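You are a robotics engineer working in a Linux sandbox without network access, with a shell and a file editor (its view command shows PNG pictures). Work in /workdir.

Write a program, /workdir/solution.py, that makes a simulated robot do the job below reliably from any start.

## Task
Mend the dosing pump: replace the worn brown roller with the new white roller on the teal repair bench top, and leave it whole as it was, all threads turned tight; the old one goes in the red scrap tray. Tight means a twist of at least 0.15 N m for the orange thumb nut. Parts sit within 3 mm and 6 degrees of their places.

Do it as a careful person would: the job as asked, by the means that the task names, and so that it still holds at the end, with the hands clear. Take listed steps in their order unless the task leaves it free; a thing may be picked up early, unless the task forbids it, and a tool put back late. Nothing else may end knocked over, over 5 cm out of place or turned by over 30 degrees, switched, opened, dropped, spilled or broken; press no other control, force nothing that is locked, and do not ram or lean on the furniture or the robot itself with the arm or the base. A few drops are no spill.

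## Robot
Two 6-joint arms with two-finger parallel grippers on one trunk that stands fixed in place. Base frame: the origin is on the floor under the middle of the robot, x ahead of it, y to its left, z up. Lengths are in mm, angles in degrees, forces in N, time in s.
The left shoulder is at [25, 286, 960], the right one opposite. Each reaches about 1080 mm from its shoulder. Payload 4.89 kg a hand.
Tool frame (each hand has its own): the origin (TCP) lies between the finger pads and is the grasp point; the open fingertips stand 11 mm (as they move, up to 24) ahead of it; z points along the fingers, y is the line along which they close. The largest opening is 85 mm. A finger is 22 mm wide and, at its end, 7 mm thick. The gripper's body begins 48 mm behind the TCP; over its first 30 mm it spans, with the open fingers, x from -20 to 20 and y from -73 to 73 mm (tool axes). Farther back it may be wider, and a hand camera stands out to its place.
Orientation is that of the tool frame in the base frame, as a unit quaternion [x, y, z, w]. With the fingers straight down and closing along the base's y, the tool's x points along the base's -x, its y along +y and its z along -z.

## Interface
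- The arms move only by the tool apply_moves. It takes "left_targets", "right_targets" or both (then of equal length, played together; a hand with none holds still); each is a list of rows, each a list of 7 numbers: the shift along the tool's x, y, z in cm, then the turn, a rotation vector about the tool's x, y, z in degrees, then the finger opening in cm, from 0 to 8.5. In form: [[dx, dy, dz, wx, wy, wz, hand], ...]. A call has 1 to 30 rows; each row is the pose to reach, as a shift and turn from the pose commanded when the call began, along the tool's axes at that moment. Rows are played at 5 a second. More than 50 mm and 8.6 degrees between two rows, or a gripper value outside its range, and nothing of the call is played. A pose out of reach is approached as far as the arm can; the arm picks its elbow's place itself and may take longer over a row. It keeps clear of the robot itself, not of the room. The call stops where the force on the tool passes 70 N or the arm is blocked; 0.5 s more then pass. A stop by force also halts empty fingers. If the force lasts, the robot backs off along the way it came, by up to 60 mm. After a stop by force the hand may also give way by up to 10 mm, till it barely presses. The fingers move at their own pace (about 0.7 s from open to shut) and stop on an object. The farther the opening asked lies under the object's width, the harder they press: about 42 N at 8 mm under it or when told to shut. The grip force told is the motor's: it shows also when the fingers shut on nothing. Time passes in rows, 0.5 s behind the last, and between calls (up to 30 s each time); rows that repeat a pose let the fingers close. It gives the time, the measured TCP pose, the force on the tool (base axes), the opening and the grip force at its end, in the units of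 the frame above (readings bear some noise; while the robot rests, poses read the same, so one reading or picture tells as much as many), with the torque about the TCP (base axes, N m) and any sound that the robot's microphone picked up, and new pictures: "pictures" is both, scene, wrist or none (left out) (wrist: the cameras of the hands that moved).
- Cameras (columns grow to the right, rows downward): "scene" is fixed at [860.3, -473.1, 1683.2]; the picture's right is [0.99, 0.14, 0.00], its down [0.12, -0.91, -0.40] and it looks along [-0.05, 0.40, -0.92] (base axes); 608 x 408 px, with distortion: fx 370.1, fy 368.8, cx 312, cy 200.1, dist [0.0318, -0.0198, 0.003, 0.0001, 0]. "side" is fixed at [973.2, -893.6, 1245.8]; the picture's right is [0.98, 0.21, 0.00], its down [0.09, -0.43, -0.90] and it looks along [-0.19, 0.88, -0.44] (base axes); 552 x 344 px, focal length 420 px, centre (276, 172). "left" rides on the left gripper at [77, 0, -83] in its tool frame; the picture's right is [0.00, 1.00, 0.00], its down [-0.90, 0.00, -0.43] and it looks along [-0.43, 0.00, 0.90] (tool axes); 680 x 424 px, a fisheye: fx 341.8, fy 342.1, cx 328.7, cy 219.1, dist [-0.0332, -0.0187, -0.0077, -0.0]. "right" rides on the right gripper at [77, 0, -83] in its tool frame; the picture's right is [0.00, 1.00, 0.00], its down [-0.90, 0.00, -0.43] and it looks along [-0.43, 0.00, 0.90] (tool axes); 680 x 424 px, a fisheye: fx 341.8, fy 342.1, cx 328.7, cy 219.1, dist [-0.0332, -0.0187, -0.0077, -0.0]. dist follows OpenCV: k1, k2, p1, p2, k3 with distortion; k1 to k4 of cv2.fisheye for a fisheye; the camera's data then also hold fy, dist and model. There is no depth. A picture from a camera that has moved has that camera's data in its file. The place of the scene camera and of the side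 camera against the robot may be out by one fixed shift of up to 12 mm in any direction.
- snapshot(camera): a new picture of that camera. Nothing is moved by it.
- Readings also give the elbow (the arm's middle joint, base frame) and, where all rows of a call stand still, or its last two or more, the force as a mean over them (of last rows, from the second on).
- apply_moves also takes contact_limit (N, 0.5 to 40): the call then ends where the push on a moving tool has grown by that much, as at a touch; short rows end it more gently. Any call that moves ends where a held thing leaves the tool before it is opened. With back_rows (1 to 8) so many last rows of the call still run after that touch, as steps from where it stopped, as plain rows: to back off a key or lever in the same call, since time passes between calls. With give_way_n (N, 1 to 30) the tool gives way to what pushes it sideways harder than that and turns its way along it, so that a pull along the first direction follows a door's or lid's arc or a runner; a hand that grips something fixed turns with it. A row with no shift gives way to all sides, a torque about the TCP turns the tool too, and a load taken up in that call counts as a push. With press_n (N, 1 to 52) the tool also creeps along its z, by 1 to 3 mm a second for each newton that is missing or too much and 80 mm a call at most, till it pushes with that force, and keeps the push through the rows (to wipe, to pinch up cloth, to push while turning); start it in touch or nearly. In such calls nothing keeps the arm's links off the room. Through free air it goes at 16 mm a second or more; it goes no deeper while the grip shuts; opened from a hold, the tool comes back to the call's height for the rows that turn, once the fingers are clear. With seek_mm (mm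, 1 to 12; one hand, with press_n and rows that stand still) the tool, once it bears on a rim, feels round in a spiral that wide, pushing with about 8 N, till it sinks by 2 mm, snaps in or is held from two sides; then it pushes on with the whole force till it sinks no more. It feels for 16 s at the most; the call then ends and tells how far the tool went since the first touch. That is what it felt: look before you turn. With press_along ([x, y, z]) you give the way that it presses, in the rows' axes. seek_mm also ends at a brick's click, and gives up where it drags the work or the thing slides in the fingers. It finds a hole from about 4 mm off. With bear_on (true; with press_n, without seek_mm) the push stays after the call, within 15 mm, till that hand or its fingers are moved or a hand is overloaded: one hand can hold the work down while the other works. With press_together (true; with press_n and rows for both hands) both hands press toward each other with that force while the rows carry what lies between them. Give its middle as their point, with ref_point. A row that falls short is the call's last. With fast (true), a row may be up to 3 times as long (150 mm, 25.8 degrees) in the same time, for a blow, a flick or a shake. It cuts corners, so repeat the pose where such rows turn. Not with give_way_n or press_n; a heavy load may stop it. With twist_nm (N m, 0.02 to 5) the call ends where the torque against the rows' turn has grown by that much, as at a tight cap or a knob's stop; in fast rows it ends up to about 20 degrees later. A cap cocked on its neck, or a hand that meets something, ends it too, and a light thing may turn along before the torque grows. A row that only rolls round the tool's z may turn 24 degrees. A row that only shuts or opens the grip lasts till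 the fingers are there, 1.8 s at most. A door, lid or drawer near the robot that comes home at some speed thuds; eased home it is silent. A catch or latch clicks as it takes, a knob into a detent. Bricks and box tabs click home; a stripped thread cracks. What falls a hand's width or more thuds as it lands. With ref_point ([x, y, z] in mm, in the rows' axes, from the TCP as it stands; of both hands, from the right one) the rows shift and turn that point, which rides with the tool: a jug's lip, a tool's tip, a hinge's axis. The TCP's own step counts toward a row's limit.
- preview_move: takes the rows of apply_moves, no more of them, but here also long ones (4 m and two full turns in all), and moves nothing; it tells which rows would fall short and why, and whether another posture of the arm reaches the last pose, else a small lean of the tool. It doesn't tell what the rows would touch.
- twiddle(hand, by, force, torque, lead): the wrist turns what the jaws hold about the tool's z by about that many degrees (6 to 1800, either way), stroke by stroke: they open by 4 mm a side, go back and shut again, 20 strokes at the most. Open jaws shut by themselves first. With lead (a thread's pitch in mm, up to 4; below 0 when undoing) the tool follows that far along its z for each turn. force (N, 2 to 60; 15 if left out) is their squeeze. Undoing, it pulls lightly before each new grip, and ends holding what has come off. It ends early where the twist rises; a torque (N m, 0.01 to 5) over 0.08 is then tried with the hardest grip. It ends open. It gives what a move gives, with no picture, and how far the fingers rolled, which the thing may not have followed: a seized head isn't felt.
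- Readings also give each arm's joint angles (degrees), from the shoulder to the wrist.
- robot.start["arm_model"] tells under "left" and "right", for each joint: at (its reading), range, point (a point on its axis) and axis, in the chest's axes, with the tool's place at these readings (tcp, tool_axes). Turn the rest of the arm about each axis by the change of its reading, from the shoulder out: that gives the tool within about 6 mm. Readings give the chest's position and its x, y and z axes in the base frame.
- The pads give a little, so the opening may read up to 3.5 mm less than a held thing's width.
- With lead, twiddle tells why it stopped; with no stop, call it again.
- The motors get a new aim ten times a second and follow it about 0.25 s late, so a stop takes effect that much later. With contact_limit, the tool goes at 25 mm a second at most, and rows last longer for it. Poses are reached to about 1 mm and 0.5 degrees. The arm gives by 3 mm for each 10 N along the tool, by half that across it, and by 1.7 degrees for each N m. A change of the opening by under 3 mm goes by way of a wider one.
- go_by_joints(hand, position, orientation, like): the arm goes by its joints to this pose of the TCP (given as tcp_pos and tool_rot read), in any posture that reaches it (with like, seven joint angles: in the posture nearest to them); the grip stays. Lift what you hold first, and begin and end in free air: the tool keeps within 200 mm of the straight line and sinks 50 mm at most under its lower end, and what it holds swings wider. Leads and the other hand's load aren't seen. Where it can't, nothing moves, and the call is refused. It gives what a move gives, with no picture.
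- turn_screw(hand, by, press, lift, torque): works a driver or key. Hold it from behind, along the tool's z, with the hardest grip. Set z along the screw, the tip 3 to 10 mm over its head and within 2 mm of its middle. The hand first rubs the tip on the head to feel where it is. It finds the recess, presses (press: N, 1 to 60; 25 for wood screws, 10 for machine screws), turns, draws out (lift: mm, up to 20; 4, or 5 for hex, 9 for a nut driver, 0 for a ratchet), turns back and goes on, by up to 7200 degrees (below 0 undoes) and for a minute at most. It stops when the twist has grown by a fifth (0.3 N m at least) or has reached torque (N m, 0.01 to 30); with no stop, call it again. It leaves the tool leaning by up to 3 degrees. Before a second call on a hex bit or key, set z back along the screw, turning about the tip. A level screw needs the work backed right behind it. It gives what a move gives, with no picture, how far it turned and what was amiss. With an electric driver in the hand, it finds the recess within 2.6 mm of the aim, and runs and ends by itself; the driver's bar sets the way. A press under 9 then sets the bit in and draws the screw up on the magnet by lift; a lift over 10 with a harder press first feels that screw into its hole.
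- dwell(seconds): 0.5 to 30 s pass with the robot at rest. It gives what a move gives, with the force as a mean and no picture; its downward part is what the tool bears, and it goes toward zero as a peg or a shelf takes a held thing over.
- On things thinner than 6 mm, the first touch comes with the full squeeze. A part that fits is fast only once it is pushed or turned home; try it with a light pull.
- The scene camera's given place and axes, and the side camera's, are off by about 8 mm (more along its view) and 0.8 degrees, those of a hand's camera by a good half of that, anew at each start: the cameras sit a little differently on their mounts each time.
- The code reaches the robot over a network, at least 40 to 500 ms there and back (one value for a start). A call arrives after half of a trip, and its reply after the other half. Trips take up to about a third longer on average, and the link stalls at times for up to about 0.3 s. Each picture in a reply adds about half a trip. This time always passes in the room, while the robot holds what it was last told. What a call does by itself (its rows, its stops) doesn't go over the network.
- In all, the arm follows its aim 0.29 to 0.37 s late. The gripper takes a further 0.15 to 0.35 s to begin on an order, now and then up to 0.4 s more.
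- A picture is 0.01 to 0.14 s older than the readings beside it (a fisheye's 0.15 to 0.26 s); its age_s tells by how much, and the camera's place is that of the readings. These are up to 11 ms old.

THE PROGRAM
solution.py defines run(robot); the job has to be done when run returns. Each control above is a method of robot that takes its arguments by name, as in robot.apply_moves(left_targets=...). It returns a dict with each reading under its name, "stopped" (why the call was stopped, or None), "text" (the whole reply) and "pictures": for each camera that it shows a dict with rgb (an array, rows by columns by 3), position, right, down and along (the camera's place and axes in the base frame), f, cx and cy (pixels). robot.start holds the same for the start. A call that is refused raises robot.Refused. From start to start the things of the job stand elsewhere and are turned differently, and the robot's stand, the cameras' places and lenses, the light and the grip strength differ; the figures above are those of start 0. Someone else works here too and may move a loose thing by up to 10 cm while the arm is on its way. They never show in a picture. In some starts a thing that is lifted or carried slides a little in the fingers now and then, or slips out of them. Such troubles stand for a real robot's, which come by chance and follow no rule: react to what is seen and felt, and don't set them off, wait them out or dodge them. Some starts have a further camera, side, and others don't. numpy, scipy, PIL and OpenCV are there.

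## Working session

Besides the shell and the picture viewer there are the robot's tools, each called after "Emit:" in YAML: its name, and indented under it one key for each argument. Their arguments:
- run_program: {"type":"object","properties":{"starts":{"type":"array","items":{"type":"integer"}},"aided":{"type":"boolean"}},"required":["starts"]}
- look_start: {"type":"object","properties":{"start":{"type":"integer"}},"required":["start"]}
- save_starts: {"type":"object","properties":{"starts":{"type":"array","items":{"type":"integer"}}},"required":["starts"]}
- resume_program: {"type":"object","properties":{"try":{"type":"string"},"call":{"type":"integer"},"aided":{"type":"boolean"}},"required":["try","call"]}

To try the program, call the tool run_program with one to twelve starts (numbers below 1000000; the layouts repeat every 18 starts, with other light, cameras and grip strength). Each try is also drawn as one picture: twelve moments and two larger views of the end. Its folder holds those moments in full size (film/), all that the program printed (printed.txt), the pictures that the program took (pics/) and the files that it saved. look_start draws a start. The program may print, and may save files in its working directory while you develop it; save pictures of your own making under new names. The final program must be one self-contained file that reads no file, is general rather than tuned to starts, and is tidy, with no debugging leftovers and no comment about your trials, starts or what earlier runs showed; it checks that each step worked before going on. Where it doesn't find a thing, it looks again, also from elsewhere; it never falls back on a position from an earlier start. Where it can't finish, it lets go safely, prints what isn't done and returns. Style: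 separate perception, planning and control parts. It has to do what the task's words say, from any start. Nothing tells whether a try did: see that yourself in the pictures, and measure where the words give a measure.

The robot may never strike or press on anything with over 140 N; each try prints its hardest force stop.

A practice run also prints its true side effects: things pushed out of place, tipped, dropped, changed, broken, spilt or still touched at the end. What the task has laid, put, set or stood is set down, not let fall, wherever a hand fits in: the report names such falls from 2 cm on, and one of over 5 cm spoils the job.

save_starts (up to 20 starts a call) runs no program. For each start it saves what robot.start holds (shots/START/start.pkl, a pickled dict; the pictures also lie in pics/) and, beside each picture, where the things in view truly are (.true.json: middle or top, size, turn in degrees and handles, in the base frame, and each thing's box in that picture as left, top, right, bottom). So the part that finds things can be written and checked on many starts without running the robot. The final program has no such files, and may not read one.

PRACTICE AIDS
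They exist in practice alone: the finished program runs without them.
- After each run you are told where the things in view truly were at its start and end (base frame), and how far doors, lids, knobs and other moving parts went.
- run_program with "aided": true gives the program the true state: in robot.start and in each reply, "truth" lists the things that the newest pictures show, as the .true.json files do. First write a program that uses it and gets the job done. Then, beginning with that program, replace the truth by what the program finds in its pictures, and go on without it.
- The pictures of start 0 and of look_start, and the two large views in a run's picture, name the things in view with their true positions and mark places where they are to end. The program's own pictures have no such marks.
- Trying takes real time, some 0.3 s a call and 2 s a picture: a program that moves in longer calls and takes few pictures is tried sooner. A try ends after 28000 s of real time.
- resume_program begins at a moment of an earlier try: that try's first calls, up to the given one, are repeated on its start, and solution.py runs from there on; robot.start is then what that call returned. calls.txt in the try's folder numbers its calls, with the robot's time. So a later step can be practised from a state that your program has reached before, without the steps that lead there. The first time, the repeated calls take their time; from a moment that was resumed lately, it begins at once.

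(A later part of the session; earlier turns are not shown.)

Emit:
run_program:
  starts: [4000,4001,4002,4003,4004,4005,4006,4007,4008,4009,4010,4011]

```text
start 4000: the program ran to its end; ended at 742 s after 358 calls; force stops 0; side effects: none; picture: runs/028_start4000/film.png
truly, at the start (base frame, mm): white roller middle [674.0, -107.0, 753.0], turned 81.0 degrees; white roller middle [869.0, -262.0, 786.0], turned -45.0 degrees; white roller middle [846.0, -239.0, 786.0], turned -45.0 degrees; blue rotor disc middle [851.0, -257.0, 809.0], turned -45.0 degrees; clear pump cover middle [851.0, -257.0, 810.0], turned -45.0 degrees; orange thumb nut middle [811.0, -217.0, 822.0], turned -45.0 degrees; orange thumb nut middle [890.0, -296.0, 822.0], turned -45.0 degrees; worn brown roller middle [837.0, -270.0, 786.0], turned -45.0 degrees; scrap top [1020.0, -384.0, 744.0], turned -45.0 degrees; dosing pump middle [867.0, -240.0, 783.0], turned -45.0 degrees
truly, at the end (base frame, mm): white roller middle [836.0, -270.0, 786.0], turned 81.0 degrees; white roller middle [869.0, -262.0, 786.0], turned -45.0 degrees; white roller middle [845.0, -238.0, 786.0], turned -45.0 degrees; blue rotor disc middle [851.0, -256.0, 809.0], turned -45.0 degrees; clear pump cover middle [850.0, -256.0, 810.0], turned -45.0 degrees; orange thumb nut middle [811.0, -217.0, 822.0], turned 115.0 degrees; orange thumb nut middle [890.0, -296.0, 822.0], turned 117.0 degrees; worn brown roller middle [1025.0, -388.0, 757.0], turned 109.0 degrees; scrap top [1020.0, -384.0, 744.0], turned -45.0 degrees; dosing pump middle [867.0, -240.0, 783.0], turned -45.0 degrees
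The pump is mended.

start 4001: the program ran to its end; ended at 806 s after 405 calls; force stops 0; side effects: none; picture: runs/028_start4001/film.png
truly, at the start (base frame, mm): white roller middle [680.0, 11.0, 753.0], turned -110.0 degrees; blue rotor disc middle [886.0, -151.0, 809.0], turned -45.0 degrees; clear pump cover middle [886.0, -151.0, 810.0], turned -45.0 degrees; orange thumb nut middle [846.0, -111.0, 822.0], turned -45.0 degrees; orange thumb nut middle [926.0, -190.0, 822.0], turned -45.0 degrees; worn brown roller middle [873.0, -164.0, 786.0], turned -45.0 degrees; scrap top [1056.0, -278.0, 744.0], turned -45.0 degrees
truly, at the end (base frame, mm): white roller middle [876.0, -161.0, 786.0], turned -102.0 degrees; white roller middle [885.0, -130.0, 786.0], turned -45.0 degrees; blue rotor disc middle [890.0, -148.0, 809.0], turned -45.0 degrees; clear pump cover middle [890.0, -148.0, 810.0], turned -45.0 degrees; orange thumb nut middle [850.0, -108.0, 822.0], turned 99.0 degrees; orange thumb nut middle [930.0, -187.0, 822.0], turned -21.0 degrees; worn brown roller middle [1046.0, -282.0, 757.0], turned 69.0 degrees; scrap top [1056.0, -278.0, 744.0], turned -45.0 degrees; dosing pump middle [907.0, -131.0, 783.0], turned -45.0 degrees
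Trying again: the right thumb nut slipped out of the fingers.
Trying again: the cover slipped out of the fingers.
The pump is mended.

start 4002: the program ran to its end; ended at 811 s after 374 calls; force stops 0; side effects: none; picture: runs/028_start4002/film.png
truly, at the start (base frame, mm): white roller middle [781.0, -89.0, 753.0], turned -8.0 degrees; white roller middle [904.0, -156.0, 786.0], turned -45.0 degrees; blue rotor disc middle [886.0, -151.0, 809.0], turned -45.0 degrees; clear pump cover middle [886.0, -151.0, 810.0], turned -45.0 degrees; orange thumb nut middle [846.0, -111.0, 822.0], turned -45.0 degrees; orange thumb nut middle [926.0, -190.0, 822.0], turned -45.0 degrees; worn brown roller middle [873.0, -164.0, 786.0], turned -45.0 degrees; scrap top [1056.0, -278.0, 744.0], turned -45.0 degrees
truly, at the end (base frame, mm): white roller middle [872.0, -164.0, 786.0], turned 22.0 degrees; white roller middle [904.0, -156.0, 786.0], turned -45.0 degrees; white roller middle [881.0, -132.0, 786.0], turned -45.0 degrees; blue rotor disc middle [886.0, -150.0, 809.0], turned -46.0 degrees; clear pump cover middle [887.0, -151.0, 810.0], turned -45.0 degrees; orange thumb nut middle [846.0, -111.0, 822.0], turned 121.0 degrees; orange thumb nut middle [926.0, -190.0, 822.0], turned 96.0 degrees; worn brown roller middle [1045.0, -283.0, 757.0], turned 68.0 degrees; scrap top [1056.0, -278.0, 744.0], turned -45.0 degrees; dosing pump middle [903.0, -134.0, 783.0], turned -45.0 degrees
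Trying again: the rotor disc was not where it had been.
The pump is mended.

start 4003: the program ran to its end; ended at 691 s after 353 calls; force stops 0; side effects: none; picture: runs/028_start4003/film.png
truly, at the start (base frame, mm): white roller middle [801.0, -67.0, 753.0], turned 171.0 degrees; white roller middle [881.0, -132.0, 786.0], turned -45.0 degrees; blue rotor disc middle [886.0, -151.0, 809.0], turned -45.0 degrees; clear pump cover middle [886.0, -151.0, 810.0], turned -45.0 degrees; orange thumb nut middle [846.0, -111.0, 822.0], turned -45.0 degrees; orange thumb nut middle [926.0, -190.0, 822.0], turned -45.0 degrees; worn brown roller middle [873.0, -164.0, 786.0], turned -45.0 degrees; scrap top [1056.0, -278.0, 744.0], turned -45.0 degrees
truly, at the end (base frame, mm): white roller middle [872.0, -164.0, 786.0], turned -141.0 degrees; white roller middle [881.0, -132.0, 786.0], turned -45.0 degrees; blue rotor disc middle [886.0, -150.0, 809.0], turned -46.0 degrees; clear pump cover middle [886.0, -151.0, 810.0], turned -45.0 degrees; orange thumb nut middle [846.0, -111.0, 822.0], turned 114.0 degrees; orange thumb nut middle [925.0, -191.0, 822.0], turned 121.0 degrees; worn brown roller middle [1045.0, -282.0, 757.0], turned 68.0 degrees; scrap top [1056.0, -278.0, 744.0], turned -45.0 degrees; dosing pump middle [902.0, -134.0, 783.0], turned -45.0 degrees
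The pump is mended.

start 4004: the program ran to its end; ended at 807 s after 387 calls; force stops 0; side effects: none; picture: runs/028_start4004/film.png
truly, at the start (base frame, mm): white roller middle [738.0, -116.0, 753.0], turned -123.0 degrees; white roller middle [881.0, -132.0, 786.0], turned -45.0 degrees; blue rotor disc middle [886.0, -151.0, 809.0], turned -45.0 degrees; clear pump cover middle [886.0, -151.0, 810.0], turned -45.0 degrees; orange thumb nut middle [846.0, -111.0, 822.0], turned -45.0 degrees; orange thumb nut middle [926.0, -190.0, 822.0], turned -45.0 degrees; worn brown roller middle [873.0, -164.0, 786.0], turned -45.0 degrees; scrap top [1056.0, -278.0, 744.0], turned -45.0 degrees
truly, at the end (base frame, mm): white roller middle [872.0, -164.0, 786.0], turned -121.0 degrees; white roller middle [881.0, -133.0, 786.0], turned -45.0 degrees; blue rotor disc middle [886.0, -150.0, 809.0], turned -46.0 degrees; clear pump cover middle [885.0, -150.0, 810.0], turned -45.0 degrees; orange thumb nut middle [846.0, -111.0, 822.0], turned 129.0 degrees; orange thumb nut middle [925.0, -190.0, 822.0], turned 86.0 degrees; worn brown roller middle [1053.0, -290.0, 757.0], turned 68.0 degrees; scrap top [1056.0, -278.0, 744.0], turned -45.0 degrees; dosing pump middle [902.0, -134.0, 783.0], turned -45.0 degrees
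Trying again: the left thumb nut slipped out of the fingers.
The pump is mended.

start 4005: the program ran to its end; ended at 800 s after 354 calls; force stops 0; side effects: none; picture: runs/028_start4005/film.png
truly, at the start (base frame, mm): white roller middle [874.0, 19.0, 753.0], turned 30.0 degrees; white roller middle [881.0, -132.0, 786.0], turned -45.0 degrees; blue rotor disc middle [886.0, -151.0, 809.0], turned -45.0 degrees; clear pump cover middle [886.0, -151.0, 810.0], turned -45.0 degrees; orange thumb nut middle [846.0, -111.0, 822.0], turned -45.0 degrees; orange thumb nut middle [926.0, -190.0, 822.0], turned -45.0 degrees; worn brown roller middle [873.0, -164.0, 786.0], turned -45.0 degrees; scrap top [1056.0, -278.0, 744.0], turned -45.0 degrees; leaflet middle [986.0, 117.0, 873.0], turned -41.0 degrees
truly, at the end (base frame, mm): white roller middle [873.0, -164.0, 786.0], turned 45.0 degrees; white roller middle [881.0, -132.0, 786.0], turned -45.0 degrees; blue rotor disc middle [887.0, -151.0, 809.0], turned -45.0 degrees; clear pump cover middle [886.0, -151.0, 810.0], turned -45.0 degrees; orange thumb nut middle [846.0, -111.0, 822.0], turned 110.0 degrees; orange thumb nut middle [926.0, -190.0, 822.0], turned 122.0 degrees; worn brown roller middle [1054.0, -273.0, 757.0], turned -82.0 degrees; scrap top [1056.0, -278.0, 744.0], turned -45.0 degrees; dosing pump middle [903.0, -134.0, 783.0], turned -45.0 degrees
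The pump is mended.

start 4006: the program ran to its end; ended at 711 s after 352 calls; force stops 0; side effects: none; picture: runs/028_start4006/film.png
truly, at the start (base frame, mm): white roller middle [723.0, -8.0, 753.0], turned 94.0 degrees; white roller middle [904.0, -156.0, 786.0], turned -45.0 degrees; white roller middle [881.0, -132.0, 786.0], turned -45.0 degrees; blue rotor disc middle [886.0, -151.0, 809.0], turned -45.0 degrees; clear pump cover middle [886.0, -151.0, 810.0], turned -45.0 degrees; orange thumb nut middle [846.0, -111.0, 822.0], turned -45.0 degrees; orange thumb nut middle [926.0, -190.0, 822.0], turned -45.0 degrees; worn brown roller middle [873.0, -164.0, 786.0], turned -45.0 degrees; scrap top [1056.0, -278.0, 744.0], turned -45.0 degrees
truly, at the end (base frame, mm): white roller middle [873.0, -164.0, 786.0], turned 96.0 degrees; white roller middle [904.0, -156.0, 786.0], turned -45.0 degrees; white roller middle [881.0, -132.0, 786.0], turned -45.0 degrees; blue rotor disc middle [886.0, -151.0, 809.0], turned -46.0 degrees; clear pump cover middle [885.0, -151.0, 810.0], turned -46.0 degrees; orange thumb nut middle [846.0, -111.0, 822.0], turned 110.0 degrees; orange thumb nut middle [925.0, -190.0, 822.0], turned 113.0 degrees; worn brown roller middle [1046.0, -282.0, 757.0], turned 68.0 degrees; scrap top [1056.0, -278.0, 744.0], turned -45.0 degrees; dosing pump middle [902.0, -134.0, 783.0], turned -45.0 degrees
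The pump is mended.

start 4007: the program ran to its end; ended at 852 s after 383 calls; force stops 0; side effects: none; picture: runs/028_start4007/film.png
truly, at the start (base frame, mm): white roller middle [771.0, 64.0, 753.0], turned -110.0 degrees; white roller middle [881.0, -132.0, 786.0], turned -45.0 degrees; blue rotor disc middle [886.0, -151.0, 809.0], turned -45.0 degrees; clear pump cover middle [886.0, -151.0, 810.0], turned -45.0 degrees; orange thumb nut middle [846.0, -111.0, 822.0], turned -45.0 degrees; orange thumb nut middle [926.0, -190.0, 822.0], turned -45.0 degrees; worn brown roller middle [873.0, -164.0, 786.0], turned -45.0 degrees; scrap top [1056.0, -278.0, 744.0], turned -45.0 degrees; dosing pump middle [903.0, -134.0, 783.0], turned -45.0 degrees
truly, at the end (base frame, mm): white roller middle [871.0, -165.0, 786.0], turned -98.0 degrees; blue rotor disc middle [886.0, -151.0, 809.0], turned -45.0 degrees; clear pump cover middle [885.0, -151.0, 810.0], turned -45.0 degrees; orange thumb nut middle [846.0, -111.0, 822.0], turned 109.0 degrees; orange thumb nut middle [925.0, -191.0, 822.0], turned 109.0 degrees; worn brown roller middle [1044.0, -283.0, 757.0], turned 74.0 degrees; scrap top [1056.0, -278.0, 744.0], turned -45.0 degrees; dosing pump middle [902.0, -134.0, 783.0], turned -45.0 degrees
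Trying again: the white roller slipped out of the fingers.
The pump is mended.

start 4008: the program ran to its end; ended at 716 s after 352 calls; force stops 0; side effects: none; picture: runs/028_start4008/film.png
truly, at the start (base frame, mm): white roller middle [649.0, 3.0, 753.0], turned -112.0 degrees; blue rotor disc middle [886.0, -151.0, 809.0], turned -45.0 degrees; clear pump cover middle [886.0, -151.0, 810.0], turned -45.0 degrees; orange thumb nut middle [846.0, -111.0, 822.0], turned -45.0 degrees; orange thumb nut middle [926.0, -190.0, 822.0], turned -45.0 degrees; worn brown roller middle [873.0, -164.0, 786.0], turned -45.0 degrees; scrap top [1056.0, -278.0, 744.0], turned -45.0 degrees
truly, at the end (base frame, mm): white roller middle [872.0, -164.0, 786.0], turned -115.0 degrees; white roller middle [881.0, -132.0, 786.0], turned -45.0 degrees; blue rotor disc middle [886.0, -150.0, 809.0], turned -45.0 degrees; clear pump cover middle [886.0, -150.0, 810.0], turned -45.0 degrees; orange thumb nut middle [846.0, -111.0, 822.0], turned 109.0 degrees; orange thumb nut middle [925.0, -190.0, 822.0], turned 117.0 degrees; worn brown roller middle [1045.0, -282.0, 757.0], turned 69.0 degrees; scrap top [1056.0, -278.0, 744.0], turned -45.0 degrees; dosing pump middle [902.0, -134.0, 783.0], turned -45.0 degrees
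The pump is mended.

start 4009: the program ran to its end; ended at 809 s after 358 calls; force stops 0; side effects: none; picture: runs/028_start4009/film.png
truly, at the start (base frame, mm): white roller middle [744.0, -100.0, 753.0], turned 100.0 degrees; white roller middle [904.0, -156.0, 786.0], turned -45.0 degrees; white roller middle [881.0, -132.0, 786.0], turned -45.0 degrees; blue rotor disc middle [886.0, -151.0, 809.0], turned -45.0 degrees; clear pump cover middle [886.0, -151.0, 810.0], turned -45.0 degrees; orange thumb nut middle [846.0, -111.0, 822.0], turned -45.0 degrees; orange thumb nut middle [926.0, -190.0, 822.0], turned -45.0 degrees; worn brown roller middle [873.0, -164.0, 786.0], turned -45.0 degrees; scrap top [1056.0, -278.0, 744.0], turned -45.0 degrees
truly, at the end (base frame, mm): white roller middle [872.0, -164.0, 786.0], turned 98.0 degrees; blue rotor disc middle [886.0, -150.0, 809.0], turned -45.0 degrees; clear pump cover middle [886.0, -151.0, 810.0], turned -45.0 degrees; orange thumb nut middle [846.0, -111.0, 822.0], turned 91.0 degrees; orange thumb nut middle [925.0, -191.0, 822.0], turned 108.0 degrees; worn brown roller middle [1044.0, -283.0, 757.0], turned 73.0 degrees; scrap top [1056.0, -278.0, 744.0], turned -45.0 degrees; dosing pump middle [902.0, -134.0, 783.0], turned -45.0 degrees
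The pump is mended.

start 4010: the program ran to its end; ended at 812 s after 363 calls; force stops 0; side effects: none; picture: runs/028_start4010/film.png
truly, at the start (base frame, mm): white roller middle [832.0, -8.0, 753.0], turned -170.0 degrees; white roller middle [904.0, -156.0, 786.0], turned -45.0 degrees; blue rotor disc middle [886.0, -151.0, 809.0], turned -45.0 degrees; clear pump cover middle [886.0, -151.0, 810.0], turned -45.0 degrees; orange thumb nut middle [846.0, -111.0, 822.0], turned -45.0 degrees; orange thumb nut middle [926.0, -190.0, 822.0], turned -45.0 degrees; worn brown roller middle [873.0, -164.0, 786.0], turned -45.0 degrees; scrap top [1056.0, -278.0, 744.0], turned -45.0 degrees
truly, at the end (base frame, mm): white roller middle [873.0, -165.0, 786.0], turned -171.0 degrees; white roller middle [904.0, -156.0, 786.0], turned -45.0 degrees; blue rotor disc middle [887.0, -151.0, 809.0], turned -45.0 degrees; clear pump cover middle [887.0, -150.0, 810.0], turned -45.0 degrees; orange thumb nut middle [846.0, -112.0, 822.0], turned 105.0 degrees; orange thumb nut middle [926.0, -191.0, 822.0], turned 113.0 degrees; worn brown roller middle [1045.0, -282.0, 757.0], turned 68.0 degrees; scrap top [1056.0, -278.0, 744.0], turned -45.0 degrees; dosing pump middle [903.0, -134.0, 783.0], turned -45.0 degrees
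The pump is mended.

start 4011: the program ran to its end; ended at 676 s after 351 calls; force stops 0; side effects: none; picture: runs/028_start4011/film.png
truly, at the start (base frame, mm): white roller middle [805.0, -26.0, 753.0], turned -133.0 degrees; white roller middle [904.0, -226.0, 786.0], turned -45.0 degrees; white roller middle [881.0, -203.0, 786.0], turned -45.0 degrees; blue rotor disc middle [886.0, -221.0, 809.0], turned -45.0 degrees; clear pump cover middle [886.0, -222.0, 810.0], turned -45.0 degrees; orange thumb nut middle [846.0, -182.0, 822.0], turned -45.0 degrees; orange thumb nut middle [926.0, -261.0, 822.0], turned -45.0 degrees; worn brown roller middle [873.0, -235.0, 786.0], turned -45.0 degrees; scrap top [960.0, -351.0, 744.0], turned 48.0 degrees; leaflet middle [991.0, 79.0, 873.0], turned -30.0 degrees
truly, at the end (base frame, mm): white roller middle [872.0, -235.0, 786.0], turned -138.0 degrees; white roller middle [904.0, -227.0, 786.0], turned -45.0 degrees; white roller middle [881.0, -203.0, 786.0], turned -45.0 degrees; blue rotor disc middle [885.0, -221.0, 809.0], turned -46.0 degrees; clear pump cover middle [886.0, -221.0, 810.0], turned -45.0 degrees; orange thumb nut middle [846.0, -182.0, 822.0], turned 122.0 degrees; orange thumb nut middle [925.0, -261.0, 822.0], turned 119.0 degrees; worn brown roller middle [956.0, -355.0, 757.0], turned -85.0 degrees; scrap top [960.0, -351.0, 744.0], turned 48.0 degrees; dosing pump middle [902.0, -205.0, 783.0], turned -45.0 degrees; red scrap tray middle [960.0, -351.0, 753.0], turned 48.0 degrees
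The pump is mended.
```

```bash
cd /workdir; cmp solution.py dev/main.py && echo same; ls runs | tail -20; ls runs/028_start4001; cat runs/028_start4001/printed.txt
```

```text
same
021_start46
021_start47
021_start48
021_start49
027_start3003
027_start3078
027_start3080
027_start47
028_start4000
028_start4001
028_start4002
028_start4003
028_start4004
028_start4005
028_start4006
028_start4007
028_start4008
028_start4009
028_start4010
028_start4011
calls.txt
film
film.png
pics
printed.txt
solution.py
Trying again: the right thumb nut slipped out of the fingers.
Trying again: the cover slipped out of the fingers.
The pump is mended.
```

View /workdir/runs/028_start4001/film.png

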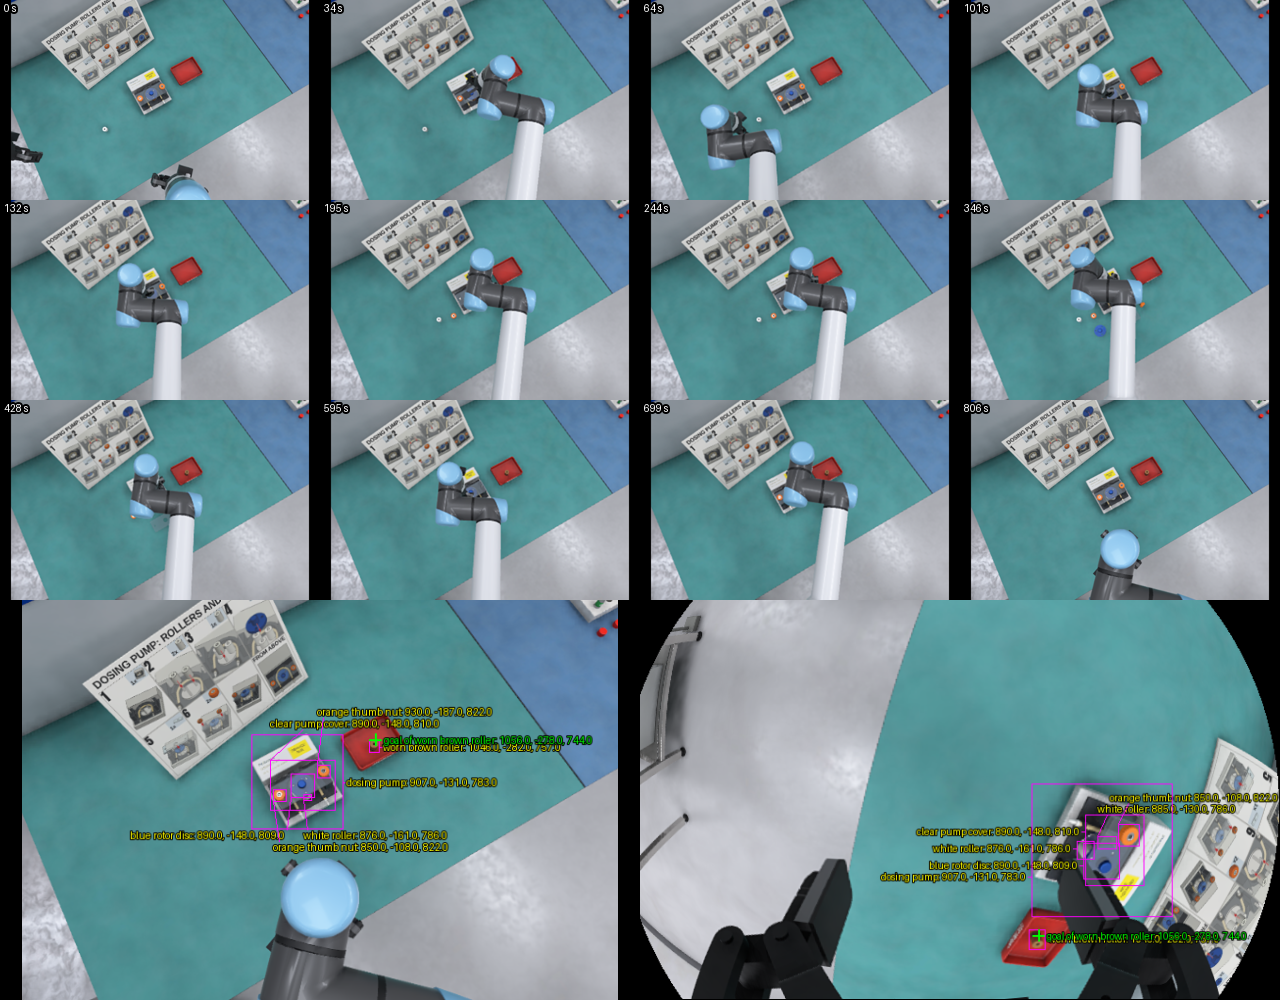

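```bash
cd /workdir; wc -l runs/028_start4001/calls.txt; cut -c1-220 runs/028_start4001/calls.txt | tail -110
```

```text
405 runs/028_start4001/calls.txt
296 573.2 s apply_moves
297 574.4 s apply_moves
298 575.8 s apply_moves
299 579.6 s apply_moves
300 580.8 s apply_moves
301 584.5 s apply_moves
302 585.9 s apply_moves
303 589.7 s apply_moves
304 591.5 s apply_moves
305 595.3 s apply_moves
306 596.6 s apply_moves
307 600.5 s apply_moves
308 601.9 s apply_moves
309 605.6 s apply_moves
310 607.2 s apply_moves
311 611.0 s apply_moves
312 613.0 s apply_moves
313 616.8 s apply_moves
314 618.4 s apply_moves
315 622.2 s apply_moves
316 623.5 s apply_moves
317 627.3 s apply_moves
318 628.7 s apply_moves
319 631.1 s apply_moves
320 632.5 s apply_moves
321 633.9 s apply_moves
322 635.2 s apply_moves
323 636.6 s apply_moves
324 638.0 s apply_moves
325 639.4 s apply_moves
326 647.0 s apply_moves
327 648.1 s dwell
328 648.2 s snapshot
329 650.0 s apply_moves
330 651.2 s apply_moves
331 652.3 s apply_moves
332 654.6 s apply_moves
333 656.3 s apply_moves
334 663.1 s apply_moves
335 664.5 s apply_moves
336 666.3 s apply_moves
337 668.3 s apply_moves
338 669.6 s apply_moves
339 671.0 s apply_moves
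340 672.1 s dwell
341 672.2 s snapshot
342 679.1 s apply_moves
343 680.6 s apply_moves
344 681.7 s dwell
345 681.9 s snapshot
346 683.6 s apply_moves
347 685.0 s apply_moves
348 686.1 s apply_moves
349 687.7 s apply_moves
350 688.8 s dwell
351 688.9 s snapshot
352 690.8 s apply_moves
353 691.9 s dwell
354 692.0 s snapshot
355 698.0 s apply_moves
356 699.1 s dwell
357 699.2 s snapshot
358 701.4 s apply_moves
359 702.7 s apply_moves
360 704.9 s apply_moves
361 706.5 s apply_moves
362 710.2 s apply_moves
363 711.8 s apply_moves
364 713.2 s apply_moves
365 714.5 s apply_moves
366 721.3 s apply_moves
367 727.0 s apply_moves
368 728.1 s dwell
369 728.2 s snapshot
370 730.1 s apply_moves
371 731.5 s apply_moves
372 732.6 s apply_moves
373 734.2 s apply_moves
374 738.0 s apply_moves
375 739.3 s apply_moves
376 743.1 s apply_moves
377 744.5 s apply_moves
378 748.2 s apply_moves
379 749.6 s apply_moves
380 753.4 s apply_moves
381 754.8 s apply_moves
382 758.5 s apply_moves
383 759.9 s apply_moves
384 763.7 s apply_moves
385 765.0 s apply_moves
386 768.8 s apply_moves
387 770.2 s apply_moves
388 774.0 s apply_moves
389 775.3 s apply_moves
390 779.1 s apply_moves
391 780.5 s apply_moves
392 784.2 s apply_moves
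393 785.6 s apply_moves
394 788.0 s apply_moves
395 789.3 s apply_moves
396 791.0 s apply_moves
397 792.4 s apply_moves
398 793.8 s apply_moves
399 795.1 s apply_moves
400 796.5 s apply_moves
401 797.9 s apply_moves
402 799.2 s apply_moves
403 800.6 s apply_moves
404 801.9 s apply_moves
405 805.9 s apply_moves
```

```bash
cd /workdir; cat dev/src/5_job.py
```

```text
# ======================================================================================================================
# The job
# ======================================================================================================================

STEPS = (
    ('find the pump, the tray and the new roller', Worker.survey),
    ('take off the left thumb nut', lambda worker: worker.take_off(worker.scene.nuts[0])),
    ('take off the right thumb nut', lambda worker: worker.take_off(worker.scene.nuts[1])),
    ('take off the cover', lambda worker: worker.take_off(worker.scene.cover)),
    ('take off the rotor disc', Worker.take_off_disc),
    ('put the worn roller in the scrap tray', Worker.scrap_worn_roller),
    ('fit the white roller', lambda worker: worker.put_on(worker.scene.new_roller)),
    ('fit the rotor disc', lambda worker: worker.put_on(worker.scene.disc)),
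    ('fit the cover', lambda worker: worker.put_on(worker.scene.cover)),
    ('fit and tighten the left thumb nut', lambda worker: worker.put_on(worker.scene.nuts[0])),
    ('fit and tighten the right thumb nut', lambda worker: worker.put_on(worker.scene.nuts[1])),
)


def run(robot):
    worker, to_do = Worker(robot), dict(STEPS)
    try:
        for name, step in STEPS:
            step(worker)
            del to_do[name]
        print('The pump is mended.')
    except Exception as trouble:
        print(f'Stopped, because {trouble}. Not done: {"; ".join(to_do)}.')
    try:
        worker.stand_back()
    except (Setback, robot.Refused) as trouble:
        print(f'The hand has stopped short of its resting place: {trouble}.')
```

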